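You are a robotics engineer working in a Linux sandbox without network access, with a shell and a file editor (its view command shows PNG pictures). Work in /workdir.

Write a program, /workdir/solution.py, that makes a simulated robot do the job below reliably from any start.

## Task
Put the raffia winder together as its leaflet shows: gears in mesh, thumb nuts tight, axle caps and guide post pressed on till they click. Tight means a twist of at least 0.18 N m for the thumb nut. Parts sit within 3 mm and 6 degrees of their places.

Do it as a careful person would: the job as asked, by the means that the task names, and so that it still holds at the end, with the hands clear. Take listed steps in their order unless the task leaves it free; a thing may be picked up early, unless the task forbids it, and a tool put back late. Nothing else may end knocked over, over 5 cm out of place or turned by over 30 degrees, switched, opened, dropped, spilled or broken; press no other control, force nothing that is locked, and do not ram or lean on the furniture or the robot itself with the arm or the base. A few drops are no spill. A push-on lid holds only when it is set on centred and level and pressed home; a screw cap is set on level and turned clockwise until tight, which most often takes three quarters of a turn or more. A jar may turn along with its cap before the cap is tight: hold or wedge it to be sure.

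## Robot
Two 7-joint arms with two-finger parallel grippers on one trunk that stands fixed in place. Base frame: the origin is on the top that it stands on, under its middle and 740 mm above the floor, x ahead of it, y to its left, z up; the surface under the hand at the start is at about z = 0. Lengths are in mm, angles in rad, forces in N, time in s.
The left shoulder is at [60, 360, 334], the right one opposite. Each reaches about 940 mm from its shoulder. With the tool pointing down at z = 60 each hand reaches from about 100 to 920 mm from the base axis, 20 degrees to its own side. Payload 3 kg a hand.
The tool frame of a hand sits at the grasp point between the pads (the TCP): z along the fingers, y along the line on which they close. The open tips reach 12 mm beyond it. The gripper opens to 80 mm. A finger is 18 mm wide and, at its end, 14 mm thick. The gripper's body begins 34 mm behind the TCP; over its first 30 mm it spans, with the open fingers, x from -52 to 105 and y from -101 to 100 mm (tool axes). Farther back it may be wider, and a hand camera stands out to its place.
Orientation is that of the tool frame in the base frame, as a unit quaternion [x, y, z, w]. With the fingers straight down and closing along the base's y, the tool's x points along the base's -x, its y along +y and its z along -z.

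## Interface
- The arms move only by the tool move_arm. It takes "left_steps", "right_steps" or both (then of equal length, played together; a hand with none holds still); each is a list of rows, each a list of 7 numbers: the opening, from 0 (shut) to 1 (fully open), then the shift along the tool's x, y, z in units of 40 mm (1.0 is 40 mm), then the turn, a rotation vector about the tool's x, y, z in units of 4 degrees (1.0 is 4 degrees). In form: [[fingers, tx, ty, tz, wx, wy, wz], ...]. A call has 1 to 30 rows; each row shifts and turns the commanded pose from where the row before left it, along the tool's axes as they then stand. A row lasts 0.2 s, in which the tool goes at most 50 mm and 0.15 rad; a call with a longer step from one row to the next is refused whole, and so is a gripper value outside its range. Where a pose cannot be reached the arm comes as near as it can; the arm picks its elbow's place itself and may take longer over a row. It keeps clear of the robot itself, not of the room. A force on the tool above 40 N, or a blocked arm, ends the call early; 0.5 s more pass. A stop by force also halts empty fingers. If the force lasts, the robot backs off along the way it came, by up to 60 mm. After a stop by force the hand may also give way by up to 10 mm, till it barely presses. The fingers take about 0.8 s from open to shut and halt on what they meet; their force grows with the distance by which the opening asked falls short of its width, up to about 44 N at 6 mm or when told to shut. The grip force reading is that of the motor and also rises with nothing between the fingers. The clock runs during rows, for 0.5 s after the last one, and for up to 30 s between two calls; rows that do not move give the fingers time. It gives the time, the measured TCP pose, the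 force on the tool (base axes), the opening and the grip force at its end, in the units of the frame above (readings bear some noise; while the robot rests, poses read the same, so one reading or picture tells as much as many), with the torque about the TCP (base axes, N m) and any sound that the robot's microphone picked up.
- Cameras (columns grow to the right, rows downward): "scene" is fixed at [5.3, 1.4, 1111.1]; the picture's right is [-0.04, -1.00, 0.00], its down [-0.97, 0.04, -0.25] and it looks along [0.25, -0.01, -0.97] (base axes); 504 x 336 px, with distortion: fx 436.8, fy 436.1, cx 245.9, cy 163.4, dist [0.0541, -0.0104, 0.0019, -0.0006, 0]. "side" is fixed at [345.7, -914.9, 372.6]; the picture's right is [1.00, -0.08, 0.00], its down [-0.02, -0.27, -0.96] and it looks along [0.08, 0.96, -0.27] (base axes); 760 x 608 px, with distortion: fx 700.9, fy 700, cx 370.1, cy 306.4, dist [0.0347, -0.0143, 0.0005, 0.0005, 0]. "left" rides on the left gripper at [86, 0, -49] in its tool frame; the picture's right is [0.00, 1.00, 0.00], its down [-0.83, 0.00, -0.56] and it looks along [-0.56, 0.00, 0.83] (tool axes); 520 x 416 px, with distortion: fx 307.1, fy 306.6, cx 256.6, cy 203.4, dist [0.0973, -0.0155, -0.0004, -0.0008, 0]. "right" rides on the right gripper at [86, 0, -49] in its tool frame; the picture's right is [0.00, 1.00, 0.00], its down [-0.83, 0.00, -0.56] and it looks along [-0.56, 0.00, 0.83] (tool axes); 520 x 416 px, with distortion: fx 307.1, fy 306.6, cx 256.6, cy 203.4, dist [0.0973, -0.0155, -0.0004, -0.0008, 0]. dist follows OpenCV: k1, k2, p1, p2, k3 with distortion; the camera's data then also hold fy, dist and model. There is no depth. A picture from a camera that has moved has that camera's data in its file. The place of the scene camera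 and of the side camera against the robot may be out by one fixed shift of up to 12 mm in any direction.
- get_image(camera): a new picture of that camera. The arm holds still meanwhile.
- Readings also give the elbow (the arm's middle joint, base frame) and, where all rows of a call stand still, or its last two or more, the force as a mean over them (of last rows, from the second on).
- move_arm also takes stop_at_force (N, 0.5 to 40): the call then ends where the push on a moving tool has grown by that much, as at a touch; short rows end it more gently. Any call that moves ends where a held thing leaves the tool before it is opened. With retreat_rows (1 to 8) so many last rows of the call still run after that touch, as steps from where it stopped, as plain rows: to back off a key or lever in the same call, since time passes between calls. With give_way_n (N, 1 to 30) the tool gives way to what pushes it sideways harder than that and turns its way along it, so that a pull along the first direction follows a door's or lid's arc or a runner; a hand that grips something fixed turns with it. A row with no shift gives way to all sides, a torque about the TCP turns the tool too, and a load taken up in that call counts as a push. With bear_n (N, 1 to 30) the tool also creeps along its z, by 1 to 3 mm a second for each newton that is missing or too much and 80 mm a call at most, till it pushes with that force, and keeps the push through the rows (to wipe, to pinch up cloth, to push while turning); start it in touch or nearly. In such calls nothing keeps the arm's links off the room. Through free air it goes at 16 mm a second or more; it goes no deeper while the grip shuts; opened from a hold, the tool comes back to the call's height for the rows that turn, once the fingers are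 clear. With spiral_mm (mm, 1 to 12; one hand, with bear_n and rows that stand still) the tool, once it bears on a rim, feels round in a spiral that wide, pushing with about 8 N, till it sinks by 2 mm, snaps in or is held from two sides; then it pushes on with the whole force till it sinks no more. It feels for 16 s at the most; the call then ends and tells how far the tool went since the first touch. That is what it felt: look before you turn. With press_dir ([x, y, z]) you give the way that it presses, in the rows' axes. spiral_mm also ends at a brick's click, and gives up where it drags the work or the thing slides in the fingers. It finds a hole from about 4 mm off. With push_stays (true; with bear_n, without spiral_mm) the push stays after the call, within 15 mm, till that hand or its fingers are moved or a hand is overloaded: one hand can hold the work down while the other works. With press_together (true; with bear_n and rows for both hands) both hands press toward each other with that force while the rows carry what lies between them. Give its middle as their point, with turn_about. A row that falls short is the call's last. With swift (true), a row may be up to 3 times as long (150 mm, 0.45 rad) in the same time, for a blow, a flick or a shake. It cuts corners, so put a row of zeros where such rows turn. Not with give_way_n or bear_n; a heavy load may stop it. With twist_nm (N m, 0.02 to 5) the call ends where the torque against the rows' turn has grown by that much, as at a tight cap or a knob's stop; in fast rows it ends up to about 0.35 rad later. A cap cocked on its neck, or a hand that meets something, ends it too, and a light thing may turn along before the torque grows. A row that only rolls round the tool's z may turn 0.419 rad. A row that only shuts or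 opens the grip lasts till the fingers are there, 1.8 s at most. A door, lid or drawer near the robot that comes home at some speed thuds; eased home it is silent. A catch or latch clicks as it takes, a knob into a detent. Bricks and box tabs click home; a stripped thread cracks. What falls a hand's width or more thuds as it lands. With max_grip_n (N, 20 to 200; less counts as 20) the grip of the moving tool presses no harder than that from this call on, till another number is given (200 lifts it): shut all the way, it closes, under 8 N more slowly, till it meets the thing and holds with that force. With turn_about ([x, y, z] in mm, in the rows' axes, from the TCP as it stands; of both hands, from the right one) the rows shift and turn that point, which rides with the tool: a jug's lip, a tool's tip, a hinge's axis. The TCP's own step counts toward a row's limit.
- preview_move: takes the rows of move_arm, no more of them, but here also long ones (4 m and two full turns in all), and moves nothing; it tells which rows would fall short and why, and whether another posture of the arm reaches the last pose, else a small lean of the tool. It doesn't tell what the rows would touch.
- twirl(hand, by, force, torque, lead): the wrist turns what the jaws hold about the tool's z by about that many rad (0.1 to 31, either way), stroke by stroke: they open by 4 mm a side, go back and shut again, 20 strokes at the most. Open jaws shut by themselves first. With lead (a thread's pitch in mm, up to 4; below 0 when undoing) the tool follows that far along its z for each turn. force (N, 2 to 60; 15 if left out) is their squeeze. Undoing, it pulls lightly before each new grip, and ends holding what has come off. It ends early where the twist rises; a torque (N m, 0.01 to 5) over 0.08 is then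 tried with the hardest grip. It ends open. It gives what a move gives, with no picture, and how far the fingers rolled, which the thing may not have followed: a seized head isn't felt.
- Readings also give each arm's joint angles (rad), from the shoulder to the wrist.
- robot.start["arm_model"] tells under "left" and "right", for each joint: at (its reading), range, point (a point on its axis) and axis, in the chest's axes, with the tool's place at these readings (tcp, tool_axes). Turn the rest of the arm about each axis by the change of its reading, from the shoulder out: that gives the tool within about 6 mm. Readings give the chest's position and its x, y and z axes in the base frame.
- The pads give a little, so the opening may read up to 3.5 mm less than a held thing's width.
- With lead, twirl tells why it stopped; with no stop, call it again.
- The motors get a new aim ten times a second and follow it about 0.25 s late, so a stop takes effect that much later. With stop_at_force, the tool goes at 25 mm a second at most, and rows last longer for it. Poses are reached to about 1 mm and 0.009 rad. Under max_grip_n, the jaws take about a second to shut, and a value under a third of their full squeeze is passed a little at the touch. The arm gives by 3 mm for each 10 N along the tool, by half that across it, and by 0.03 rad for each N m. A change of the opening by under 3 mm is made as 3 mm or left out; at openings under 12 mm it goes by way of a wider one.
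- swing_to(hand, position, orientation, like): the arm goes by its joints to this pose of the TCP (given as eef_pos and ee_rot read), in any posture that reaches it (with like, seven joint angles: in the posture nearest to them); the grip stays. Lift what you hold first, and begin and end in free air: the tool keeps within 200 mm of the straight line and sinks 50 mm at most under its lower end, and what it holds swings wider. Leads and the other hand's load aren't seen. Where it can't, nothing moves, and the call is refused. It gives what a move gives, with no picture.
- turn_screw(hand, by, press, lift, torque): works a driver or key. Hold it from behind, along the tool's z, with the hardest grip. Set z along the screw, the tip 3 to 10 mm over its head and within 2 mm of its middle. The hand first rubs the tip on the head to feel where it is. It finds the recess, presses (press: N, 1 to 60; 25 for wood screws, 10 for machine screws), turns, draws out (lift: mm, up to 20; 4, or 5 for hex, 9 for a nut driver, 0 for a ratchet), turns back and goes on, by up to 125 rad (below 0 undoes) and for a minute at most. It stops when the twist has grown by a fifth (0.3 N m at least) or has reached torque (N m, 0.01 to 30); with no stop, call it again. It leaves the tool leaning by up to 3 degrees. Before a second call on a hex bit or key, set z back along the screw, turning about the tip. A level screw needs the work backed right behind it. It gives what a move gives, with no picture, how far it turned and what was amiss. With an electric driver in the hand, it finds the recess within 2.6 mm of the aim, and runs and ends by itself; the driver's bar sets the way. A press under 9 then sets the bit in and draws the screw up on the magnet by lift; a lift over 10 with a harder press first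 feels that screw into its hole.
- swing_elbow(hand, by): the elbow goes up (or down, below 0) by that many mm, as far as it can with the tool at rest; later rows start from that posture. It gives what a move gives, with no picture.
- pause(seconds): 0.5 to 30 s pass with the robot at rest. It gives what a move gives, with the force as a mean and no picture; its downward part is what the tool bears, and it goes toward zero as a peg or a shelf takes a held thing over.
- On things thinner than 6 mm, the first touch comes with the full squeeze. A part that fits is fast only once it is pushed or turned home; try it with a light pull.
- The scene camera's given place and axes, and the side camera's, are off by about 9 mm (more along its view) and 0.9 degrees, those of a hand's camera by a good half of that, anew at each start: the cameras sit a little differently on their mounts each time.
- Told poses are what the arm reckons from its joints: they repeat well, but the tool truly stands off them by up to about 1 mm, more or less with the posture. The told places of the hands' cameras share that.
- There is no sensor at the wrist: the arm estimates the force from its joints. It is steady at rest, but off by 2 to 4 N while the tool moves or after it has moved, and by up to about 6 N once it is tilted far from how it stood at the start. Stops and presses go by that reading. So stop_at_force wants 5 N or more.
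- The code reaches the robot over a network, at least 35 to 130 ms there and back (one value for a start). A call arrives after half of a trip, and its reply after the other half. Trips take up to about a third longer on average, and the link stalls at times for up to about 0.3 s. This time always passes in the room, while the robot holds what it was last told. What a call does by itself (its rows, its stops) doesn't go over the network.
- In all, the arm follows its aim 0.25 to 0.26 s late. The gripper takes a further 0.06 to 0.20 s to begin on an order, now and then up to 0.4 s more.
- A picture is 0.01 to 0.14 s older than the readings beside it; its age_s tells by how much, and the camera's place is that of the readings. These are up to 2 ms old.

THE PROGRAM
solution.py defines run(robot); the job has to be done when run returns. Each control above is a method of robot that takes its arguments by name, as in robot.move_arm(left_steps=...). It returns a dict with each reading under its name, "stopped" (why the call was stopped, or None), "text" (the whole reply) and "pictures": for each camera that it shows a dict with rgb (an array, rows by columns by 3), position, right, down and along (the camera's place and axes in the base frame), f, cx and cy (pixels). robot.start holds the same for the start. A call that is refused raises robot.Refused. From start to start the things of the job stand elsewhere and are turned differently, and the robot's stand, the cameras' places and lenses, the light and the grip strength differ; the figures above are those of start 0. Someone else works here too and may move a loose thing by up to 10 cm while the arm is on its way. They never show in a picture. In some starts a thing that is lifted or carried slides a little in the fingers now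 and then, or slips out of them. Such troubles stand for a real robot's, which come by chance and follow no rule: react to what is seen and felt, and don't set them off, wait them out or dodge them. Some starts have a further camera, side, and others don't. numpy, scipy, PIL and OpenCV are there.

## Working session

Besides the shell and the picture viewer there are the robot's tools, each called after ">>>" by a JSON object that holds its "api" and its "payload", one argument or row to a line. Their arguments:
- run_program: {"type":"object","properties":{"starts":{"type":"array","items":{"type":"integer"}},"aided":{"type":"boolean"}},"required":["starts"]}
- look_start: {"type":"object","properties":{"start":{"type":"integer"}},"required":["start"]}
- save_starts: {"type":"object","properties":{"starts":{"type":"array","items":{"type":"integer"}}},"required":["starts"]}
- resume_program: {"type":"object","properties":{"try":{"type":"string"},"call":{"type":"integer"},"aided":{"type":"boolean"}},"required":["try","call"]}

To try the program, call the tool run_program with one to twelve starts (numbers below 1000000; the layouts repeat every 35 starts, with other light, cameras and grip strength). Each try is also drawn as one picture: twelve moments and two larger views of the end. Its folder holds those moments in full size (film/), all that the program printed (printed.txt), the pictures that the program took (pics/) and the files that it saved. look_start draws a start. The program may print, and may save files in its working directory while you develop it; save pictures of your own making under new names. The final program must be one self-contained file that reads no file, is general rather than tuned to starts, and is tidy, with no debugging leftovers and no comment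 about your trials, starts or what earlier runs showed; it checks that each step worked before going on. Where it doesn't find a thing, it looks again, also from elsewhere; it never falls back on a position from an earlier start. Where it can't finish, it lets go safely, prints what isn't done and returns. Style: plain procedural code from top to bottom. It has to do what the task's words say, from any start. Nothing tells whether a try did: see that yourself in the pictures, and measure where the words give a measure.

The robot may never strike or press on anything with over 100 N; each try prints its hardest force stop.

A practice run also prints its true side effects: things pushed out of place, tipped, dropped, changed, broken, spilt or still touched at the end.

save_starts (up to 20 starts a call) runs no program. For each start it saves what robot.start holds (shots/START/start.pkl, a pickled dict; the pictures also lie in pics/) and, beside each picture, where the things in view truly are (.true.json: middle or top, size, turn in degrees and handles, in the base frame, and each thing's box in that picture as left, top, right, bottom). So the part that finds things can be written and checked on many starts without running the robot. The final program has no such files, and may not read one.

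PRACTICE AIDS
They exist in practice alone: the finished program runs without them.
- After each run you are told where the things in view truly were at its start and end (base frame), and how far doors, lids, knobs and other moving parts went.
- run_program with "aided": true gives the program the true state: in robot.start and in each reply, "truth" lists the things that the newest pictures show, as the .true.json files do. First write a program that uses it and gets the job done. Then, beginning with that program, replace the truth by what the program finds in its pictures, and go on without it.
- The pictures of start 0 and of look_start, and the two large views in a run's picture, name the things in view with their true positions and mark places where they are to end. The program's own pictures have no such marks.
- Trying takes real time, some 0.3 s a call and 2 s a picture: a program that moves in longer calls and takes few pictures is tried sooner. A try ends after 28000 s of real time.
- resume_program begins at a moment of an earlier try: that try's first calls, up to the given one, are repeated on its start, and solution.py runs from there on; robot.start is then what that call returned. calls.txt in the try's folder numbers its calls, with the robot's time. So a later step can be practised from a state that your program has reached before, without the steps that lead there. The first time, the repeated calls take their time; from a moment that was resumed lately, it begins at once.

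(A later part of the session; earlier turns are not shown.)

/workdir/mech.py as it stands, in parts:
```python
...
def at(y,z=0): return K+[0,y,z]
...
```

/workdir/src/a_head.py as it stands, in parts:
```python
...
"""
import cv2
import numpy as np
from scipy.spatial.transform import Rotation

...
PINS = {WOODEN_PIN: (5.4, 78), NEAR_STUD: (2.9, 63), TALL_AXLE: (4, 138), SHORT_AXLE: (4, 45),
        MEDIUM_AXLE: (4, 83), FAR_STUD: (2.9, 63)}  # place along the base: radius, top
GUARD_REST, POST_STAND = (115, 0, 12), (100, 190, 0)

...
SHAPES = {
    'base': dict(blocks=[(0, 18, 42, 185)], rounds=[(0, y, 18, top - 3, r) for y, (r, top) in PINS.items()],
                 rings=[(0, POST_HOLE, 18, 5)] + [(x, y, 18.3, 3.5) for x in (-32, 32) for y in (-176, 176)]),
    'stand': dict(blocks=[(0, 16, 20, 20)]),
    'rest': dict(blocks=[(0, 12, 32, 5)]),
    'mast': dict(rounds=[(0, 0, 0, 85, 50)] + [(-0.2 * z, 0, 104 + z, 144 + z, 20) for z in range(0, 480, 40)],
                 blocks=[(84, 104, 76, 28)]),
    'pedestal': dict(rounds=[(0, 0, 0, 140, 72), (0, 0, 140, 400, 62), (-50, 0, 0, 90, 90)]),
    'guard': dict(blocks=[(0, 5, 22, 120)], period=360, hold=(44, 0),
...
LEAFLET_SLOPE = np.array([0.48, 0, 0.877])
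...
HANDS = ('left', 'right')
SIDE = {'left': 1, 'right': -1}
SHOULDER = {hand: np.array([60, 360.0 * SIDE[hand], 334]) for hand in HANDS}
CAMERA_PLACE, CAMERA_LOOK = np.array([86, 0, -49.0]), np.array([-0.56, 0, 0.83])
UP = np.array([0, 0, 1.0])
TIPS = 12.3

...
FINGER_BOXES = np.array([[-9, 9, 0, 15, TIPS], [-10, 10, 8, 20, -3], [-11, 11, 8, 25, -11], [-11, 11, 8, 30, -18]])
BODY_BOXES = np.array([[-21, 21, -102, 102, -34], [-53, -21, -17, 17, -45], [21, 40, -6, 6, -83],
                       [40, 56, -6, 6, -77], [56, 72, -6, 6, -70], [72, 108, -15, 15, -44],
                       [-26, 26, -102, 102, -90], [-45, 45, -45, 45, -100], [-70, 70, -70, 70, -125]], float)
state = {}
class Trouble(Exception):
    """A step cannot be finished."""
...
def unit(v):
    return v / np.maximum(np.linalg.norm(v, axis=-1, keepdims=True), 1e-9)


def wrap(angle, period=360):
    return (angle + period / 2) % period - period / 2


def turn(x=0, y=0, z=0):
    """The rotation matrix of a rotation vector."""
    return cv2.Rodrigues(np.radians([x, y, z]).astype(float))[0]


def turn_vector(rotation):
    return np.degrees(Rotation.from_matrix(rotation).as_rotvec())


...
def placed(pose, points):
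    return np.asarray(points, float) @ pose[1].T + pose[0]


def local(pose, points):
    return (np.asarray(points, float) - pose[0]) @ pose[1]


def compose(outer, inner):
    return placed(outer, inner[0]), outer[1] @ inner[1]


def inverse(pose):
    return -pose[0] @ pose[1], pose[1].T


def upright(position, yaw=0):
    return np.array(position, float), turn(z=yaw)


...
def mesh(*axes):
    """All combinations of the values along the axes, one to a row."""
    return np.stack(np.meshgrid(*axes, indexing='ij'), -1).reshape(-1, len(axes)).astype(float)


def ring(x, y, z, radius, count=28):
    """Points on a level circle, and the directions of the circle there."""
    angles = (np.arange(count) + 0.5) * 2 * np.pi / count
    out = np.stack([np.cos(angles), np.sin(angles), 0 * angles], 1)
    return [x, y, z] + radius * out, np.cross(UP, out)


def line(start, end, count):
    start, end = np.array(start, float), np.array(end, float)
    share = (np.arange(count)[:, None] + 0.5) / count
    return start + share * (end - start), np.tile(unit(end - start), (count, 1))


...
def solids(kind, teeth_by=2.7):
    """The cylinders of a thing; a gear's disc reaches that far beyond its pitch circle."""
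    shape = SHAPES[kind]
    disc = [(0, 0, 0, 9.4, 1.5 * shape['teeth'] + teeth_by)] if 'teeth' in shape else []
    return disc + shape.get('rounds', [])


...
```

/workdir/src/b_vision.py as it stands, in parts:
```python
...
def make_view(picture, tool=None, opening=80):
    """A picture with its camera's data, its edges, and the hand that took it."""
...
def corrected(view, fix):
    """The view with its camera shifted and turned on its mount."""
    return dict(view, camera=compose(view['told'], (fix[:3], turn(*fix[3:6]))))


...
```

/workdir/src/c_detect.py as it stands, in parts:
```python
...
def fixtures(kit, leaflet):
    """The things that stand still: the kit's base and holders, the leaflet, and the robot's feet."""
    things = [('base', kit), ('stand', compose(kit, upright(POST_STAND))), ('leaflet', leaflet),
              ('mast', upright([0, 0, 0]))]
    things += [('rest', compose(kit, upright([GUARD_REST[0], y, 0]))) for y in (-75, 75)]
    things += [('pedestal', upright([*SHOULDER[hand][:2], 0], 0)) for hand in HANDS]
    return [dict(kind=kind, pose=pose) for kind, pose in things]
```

View /workdir/v/a.png

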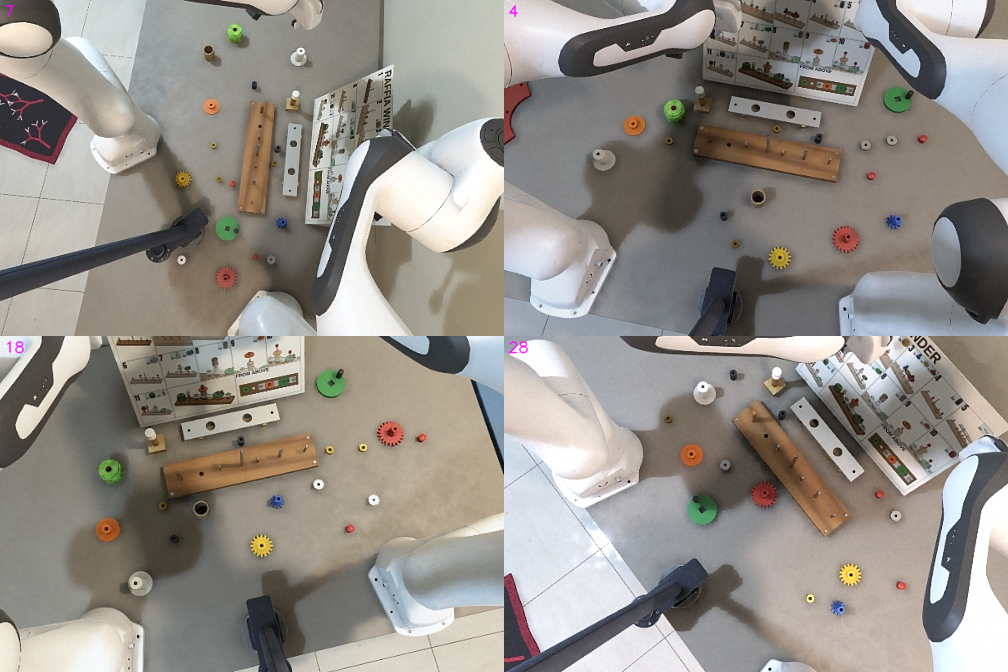

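```bash
cd /workdir && cat > src/d_motion.py <<'E'


# ------------------------------------------------------------------------------- room for the arm

def tool_axes(yaw, tilt=0, roll=0):
    """The fingers point down; a positive tilt lifts the camera, and a roll lifts one finger."""
    return turn(z=yaw) @ turn(x=roll) @ turn(y=tilt) * [-1, 1, -1]


def to_polar(hand, tool):
    """Bearing and distance from the shoulder, height, and the tool's yaw from that bearing, tilt and roll."""
    out = tool[0] - SHOULDER[hand]
    bearing = np.degrees(np.arctan2(out[1], out[0]))
    yaw, roll, tilt = Rotation.from_matrix(tool[1] * [-1, 1, -1]).as_euler('ZXY', degrees=True)
    middle = WRIST_MIDDLE * SIDE[hand]
    return np.array([bearing, np.hypot(*out[:2]), tool[0][2], wrap(yaw - bearing - middle) + middle, tilt, roll])


def from_polar(hand, polar):
    bearing, distance, height, yaw, tilt, roll = polar
    return SHOULDER[hand] * [1, 1, 0] + turn(z=bearing) @ [distance, 0, height], tool_axes(bearing + yaw, tilt, roll)


def forearm(hand, tool):
    """Points along the wrist and the forearm, and the wrist's distance from the shoulder."""
    flange = placed(tool, [0, 0, -207])
    wrist = flange + 88 * tool[1] @ unit(local((flange, tool[1]), SHOULDER[hand]) * [1, 1, 0])
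    span, along = np.linalg.norm(wrist - SHOULDER[hand]), unit(wrist - SHOULDER[hand])
    foot = (327 ** 2 - 393 ** 2 + span ** 2) / (2 * span)
    elbow = SHOULDER[hand] + foot * along + np.sqrt(max(327 ** 2 - foot ** 2, 0)) * unit(UP - along * along[2])
    return np.vstack([flange, wrist + np.outer([0, 0.2, 0.4, 0.6], elbow - wrist)]), span


def strain(hand, tool):
    """How awkward a pose is for the arm; infinite where it is out of reach."""
    _, distance, _, yaw, tilt, _ = to_polar(hand, tool)
    span, twist = forearm(hand, tool)[1], abs(yaw - WRIST_MIDDLE * SIDE[hand])
    if not SPANS[0] < span < SPANS[1] or twist > WRIST_RANGE:
        return np.inf
    askew = abs(tilt * np.sin(np.radians(yaw))) * (400 / distance) ** 2
    return (askew / 20) ** 2 + (yaw / 250) ** 2 + (twist / WRIST_RANGE) ** 8 + (span / SPANS[1]) ** 8


@functools.cache
def surface(kind):
    """Points spread over a thing, in its own frame."""
    if kind == 'wall':
        return mesh([0], range(-1000, 1001, 40), range(20, 701, 40))
    if kind == 'leaflet':
        front = np.outer(np.linspace(0, 306, 30), LEAFLET_SLOPE)
        profile = np.vstack([front, line(front[-1], [215, 0, 0], 10)[0]])
        return (profile[:, None] + mesh([0], np.linspace(-209, 209, 31), [2])).reshape(-1, 3)
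    points = []
    for x, y, bottom, top, radius in solids(kind):
        step = max(8, radius / 2.5)
        points += [ring(x, y, z, radius, int(8 + radius / 2))[0] for z in np.arange(top, bottom, -1.5 * step)]
        points += [ring(x, y, top, r, int(4 + r / 2))[0] for r in np.arange(radius - step, 0, -step)]
    points += [ring(*mark, 8)[0] for mark in SHAPES[kind].get('rings', [])]
    points += [[[0, y, top]] for y, (_, top) in PINS.items() if kind == 'base']
    for _, top, half_x, half_y in SHAPES[kind].get('blocks', []):
        points.append(mesh(*[np.linspace(-half, half, int(2 + half / 5)) for half in (half_x, half_y)], [top]))
    return np.vstack(points)


def cloud_of(things):
    """The points of all the things, and the number of the thing that each belongs to."""
    clouds = [placed(thing['pose'], surface(thing['kind'])) for thing in things]
    return np.vstack(clouds), np.repeat(np.arange(len(clouds)), [len(cloud) for cloud in clouds])


def box_gaps(points, boxes):
    """How far each point lies from the nearest of the boxes."""
    x, y, z = points.T[..., None]
    beyond = np.array([np.maximum(boxes[:, 0] - x, x - boxes[:, 1]), np.maximum(boxes[:, 2] - y, y - boxes[:, 3]),
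                       np.maximum(z - boxes[:, 4], -200 - z)])
    return np.sqrt((np.maximum(beyond, 0) ** 2).sum(0).min(1))


def gaps(hand, tool, opening, cloud, below=1, load=None):
    """How far the arm and its load stay from each thing, and last from the table.

    Whatever lies more than `below` under the fingertips and the load doesn't count.
    """
    points, owners = cloud
    fingers = FINGER_BOXES + np.array([0, 0, 1, 1, 0]) * opening / 2
    boxes = np.vstack([BODY_BOXES, fingers, fingers[:, [0, 1, 3, 2, 4]] * [1, 1, -1, -1, 1]])
    corners = placed(tool, np.stack([boxes[:, [i, j, 4]] for i in (0, 1) for j in (2, 3)], 1))[..., 2].min(1)
    carried = load and compose(tool, load['grip'])
    lowest = min(corners.min(), carried[0][2] if load else np.inf)
    near = (points[:, 2] > lowest - below) & (np.abs(points - placed(tool, [0, 0, -90])).max(1) < 190)
    found = box_gaps(local(tool, points[near]), boxes)
    if load:
        x, y = np.abs(surface(load['kind'])).max(0)[:2]
        found = np.minimum(found, box_gaps(local(carried, points[near]) * [1, 1, -1], np.array([[-x, x, -y, y, 0]])))
    result = np.full(owners[-1] + 2, 99.0)
    np.minimum.at(result, owners[near], found)
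    joints, high = forearm(hand, tool)[0], points[:, 2] > 110
    np.minimum.at(result, owners[high], cdist(points[high], joints).min(1) - 68)
    result[-1] = corners[:len(BODY_BOXES)].min()
    return result


def pose_cost(hand, tool, opening, cloud):
    """How awkward and how cramped a pose is; infinite where it won't do."""
    cost = strain(hand, tool)
    if cost == np.inf:
        return cost
    room = gaps(hand, tool, opening, cloud)
    return cost + (30 / room ** 2).sum() if room.min() > 2.5 else np.inf


def routes(hand, start, goal, opening, cloud, load):
    """Clear ways round the shoulder from one pose to another, the lowest first."""
    first, last = to_polar(hand, start), to_polar(hand, goal)
    floor = 65 + max(TIPS + 5, start[0][2] - placed(start, load['grip'][0])[2] if load else 0)
    heights = sorted({max(height, floor, first[2], last[2]) for height in (0, 130, 170, 210, 260, 320, 400)})
    for height, distance in [(height, distance) for height in heights for distance in (None, 430, 340)]:
        ends = [np.array([end[0], end[1], height, *end[3:]]) for end in (first, last)]
        detour = [np.array([end[0], distance, *end[2:]]) for end in ends if distance]
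        corners = [first, ends[0], *detour, ends[1], last]
        legs = []
        for a, b in zip(corners, corners[1:]):
            bearing, outward, rise, yaw, tilt, roll = b - a
            length = np.linalg.norm([np.radians(bearing) * max(a[1], b[1]), outward, rise])
            count = int(np.ceil(max(length / 23, np.linalg.norm([bearing + yaw, tilt, roll]) / 4) - 0.02))
            legs.append([from_polar(hand, a + (b - a) * (i + 1) / count) for i in range(count)])
        poses = sum(legs, [])
        margins = [min(15, 2.5 + 3 * min(i, len(poses) - 1 - i)) for i in range(len(poses))]
        if all(SPANS[0] - 6 < forearm(hand, pose)[1] < SPANS[1] + 6 for pose in poses) and all(
                gaps(hand, pose, opening, cloud, margin, load).min() > margin for pose, margin in zip(poses, margins)):
            yield [pose for leg in legs for pose in leg[::-2][::-1] + leg[-1:]] + [goal]


# ----------------------------------------------------------------------------------------- moving

def call(control, **arguments):
    """Calls one of the robot's controls and keeps the readings."""
    reply = getattr(state['robot'], control)(**arguments)
    state['reading'] = {**state['reading'], **reply}
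    return reply


def tool_pose(hand):
    reading = state['reading']
    return np.array(reading[hand + '_eef_pos'], float), Rotation.from_quat(reading[hand + '_ee_rot']).as_matrix()


def grip_width(hand):
    return state['reading'][hand + '_grip_width']


def all_things(*without):
    return [thing for thing in state['fixed'] + state['fitted'] + state['loose']
            if not any(thing is other for other in without)]


def rows_along(hand, poses, step):
    """The rows that lead from the tool's pose through the poses, at most `step` long each."""
    rows, start = [], tool_pose(hand)
    for end in poses:
        shift, spin = end[0] - start[0], turn_vector(start[1].T @ end[1])
        count = int(max(np.linalg.norm(shift), np.linalg.norm(spin) / 0.175) / step) + 1
        for i in range(count):
            axes = start[1] @ turn(*spin * i / count)
            rows.append([state['opening'][hand] / 80, *(shift @ axes / count / 40), *(spin / count / 4)])
        start = end
    return np.array(rows).tolist()


def move(hand, poses, step=48, rest=0, **options):
    """Moves the tool through the poses and rests for some rows; gives the last reply."""
    rows = rows_along(hand, poses, step) + [[state['opening'][hand] / 80, 0, 0, 0, 0, 0, 0]] * rest
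    for first in range(0, len(rows), 30):
        reply = call('move_arm', **{hand + '_steps': rows[first:first + 30]}, **options)
        if reply['stopped']:
            break
    load = state['load'][hand]
    if load and grip_width(hand) < SHAPES[load['kind']]['hold'][0] / 2:
        state['load'][hand] = None
        state['last seen'][load['kind']] = tool_pose(hand)[0] * [1, 1, 0]
        raise Trouble(f'the {load["kind"]} slipped from the fingers')
    return reply


def set_opening(hand, opening, **options):
    state['opening'][hand] = opening
    move(hand, [], rest=1, **options)


def travel(hand, goal, opening=None):
    """Takes the tool to a pose in free air by a clear way; tells whether it got there."""
    width = max(grip_width(hand), opening or 0)
    ways = routes(hand, tool_pose(hand), goal, width, cloud_of(all_things()), state['load'][hand])
    for poses in itertools.islice(ways, 4):
        outline_rows = rows_along(hand, poses[::-1 - len(poses) // 26][::-1], 1000)
        if 'every row is in reach' in call('preview_move', **{hand + '_steps': outline_rows})['text']:
            state['opening'][hand] = state['opening'][hand] if opening is None else opening
            state['parked'][hand] = False
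            if move(hand, poses, rest=1)['stopped']:
                raise Trouble(f'the {hand} arm was stopped on its way')
            return np.linalg.norm(tool_pose(hand)[0] - goal[0]) < 5
    return False


def settle(hand, goal, within=0.5):
    """Takes out what is left between the tool's pose and the goal."""
    for _ in range(2):
        position, axes = tool_pose(hand)
        if np.linalg.norm((goal[0] - position)[:2]) > within or np.linalg.norm(turn_vector(axes.T @ goal[1])) > 0.6:
            move(hand, [goal], step=15, rest=1)


def park(hand):
    """Takes an arm out of the other one's way."""
    for bearing in (55, 35, 15, -5, -25):
        for distance, height in ((400, 330), (340, 420)):
            goal = from_polar(hand, [SIDE[hand] * bearing, distance, height, 0, 0, 0])
            if not state['parked'][hand] and gaps(hand, goal, 80, cloud_of(all_things())).min() > 45:
                state['parked'][hand] = travel(hand, goal)


def make_way_for(hand):
    park(HANDS[1 - HANDS.index(hand)])


def look(hand):
    """A new view from a hand's camera."""
    view = make_view(call('get_image', camera=hand)['pictures'][hand], opening=grip_width(hand))
    view['tool'] = compose(view['told'], inverse(state['mount'][hand]))
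    return corrected(view, state['fix'][hand])


def viewpoint(target, distance, yaw, tilt=0):
    """The tool pose from which the hand's camera has the target in the middle of its picture."""
    axes = tool_axes(yaw, tilt)
    return target - axes @ (CAMERA_PLACE + distance * CAMERA_LOOK), axes


def look_from(hand, poses):
    """A view from the first of the poses that the hand gets to, or None."""
    cloud = cloud_of(all_things())
    for pose in poses:
        if strain(hand, pose) < np.inf and gaps(hand, pose, 80, cloud, 15).min() > 15:
            make_way_for(hand)
            if travel(hand, pose):
                return look(hand)
    return None
E
python - <<'E'
import re
s=open('/workdir/src/a_head.py').read()
s=s.replace("import cv2\nimport numpy as np\nfrom scipy.spatial.transform","import functools\nimport itertools\n\nimport cv2\nimport numpy as np\nfrom scipy.spatial.distance import cdist\nfrom scipy.spatial.transform")
s=s.replace("UP = np.array([0, 0, 1.0])\n","SPANS = 236, 705  # least and greatest distance of the wrist from the shoulder\nWRIST_MIDDLE, WRIST_RANGE = -45, 150  # the left tool's yaw from its bearing; the right one is mirrored\nUP = np.array([0, 0, 1.0])\n")
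s=s.replace("GUARD_REST, POST_STAND = (115, 0, 12), (100, 190, 0)","GUARD_REST, POST_STAND, WALL = (115, 0, 12), (100, 190, 0), (390, 0, 0)")
s=s.replace("(0, 0, 140, 400, 62)","(0, 0, 140, 640, 62)")
open('/workdir/src/a_head.py','w').write(s)
s=open('/workdir/src/c_detect.py').read()
s=s.replace("""('leaflet', leaflet),
              ('mast', upright([0, 0, 0]))]""","""('leaflet', leaflet),
              ('wall', compose(kit, upright(WALL))), ('mast', upright([0, 0, 0]))]""")
open('/workdir/src/c_detect.py','w').write(s)
E
grep -n "wall\|leaflet'" src/*.py | head -20; python - <<'E'
import pickle
L=pickle.load(open('/workdir/runs/012_start0/log.pkl','rb'))
print(L[3]['r']['text']); print(L[3]['r'].keys())
E
```

```text
src/a_head.py:221:    if kind == 'leaflet':
src/b_vision.py:64:        if other['kind'] == 'leaflet':
src/b_vision.py:218:    pose, _ = search_pose(blurred, 'leaflet', pose, mesh(range(-36, 40, 3), range(-75, 76, 3), [0]) @ kit[1].T,
src/b_vision.py:220:    return search_pose(views, 'leaflet', pose, mesh(range(-3, 4), range(-3, 4), [0]), np.arange(-1, 1.1, 0.25))
src/c_detect.py:84:               for other in others if other['kind'] != 'leaflet')
src/c_detect.py:105:    things = [('base', kit), ('stand', compose(kit, upright(POST_STAND))), ('leaflet', leaflet),
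src/c_detect.py:106:              ('wall', compose(kit, upright(WALL))), ('mast', upright([0, 0, 0]))]
src/d_motion.py:47:    if kind == 'wall':
src/d_motion.py:49:    if kind == 'leaflet':
t: 111.7
left_eef_pos: [385.4, 62.9, 209.5]
left_ee_rot: [0.502, 0.865, 0.001, 0.002]
left_force: [2.0, 0.4, 0.6]
left_moment: [-0.16, 0.02, 0.1]
left_grip_width: 32.0
left_grasp_force: 0.1
left_joint angles: [-0.846, 1.414, 1.756, 2.447, -1.332, 1.567, 0.565]
left_elbow: [326.0, 537.9, 398.1]
right_eef_pos: [330.5, -681.5, 330.1]
right_ee_rot: [0.423, 0.906, -0.001, 0.002]
right_force: [0.2, -1.3, -1.0]
right_moment: [0.15, -0.15, 0.14]
right_grip_width: 80.1
right_grasp_force: 0.0
right_joint angles: [-0.567, -0.401, -0.286, 2.48, -0.127, 1.049, 0.105]
right_elbow: [5.0, -352.0, 656.0]
left joints allow a turn about the tool's z of: [4.189, -1.571]
chest position: [0.1, 0.1, 334.0]
chest axes: [[1.0, 0.0, 0.0], [0.0, 1.0, 0.0], [0.0, 0.0, 1.0]]
stops so far: 1, the hardest at 40 N
dict_keys(['stopped', 'text', 't', 'left_eef_pos', 'left_ee_rot', 'left_force', 'left_moment', 'left_grip_width', 'left_grasp_force', 'left_joint angles', 'left_elbow', 'right_eef_pos', 'right_ee_rot', 'right_force', 'right_moment', 'right_grip_width', 'right_grasp_force', 'right_joint angles', 'right_elbow', "left joints allow a turn about the tool's z of", 'chest position', 'chest axes', 'stops so far', 'truth'])
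```

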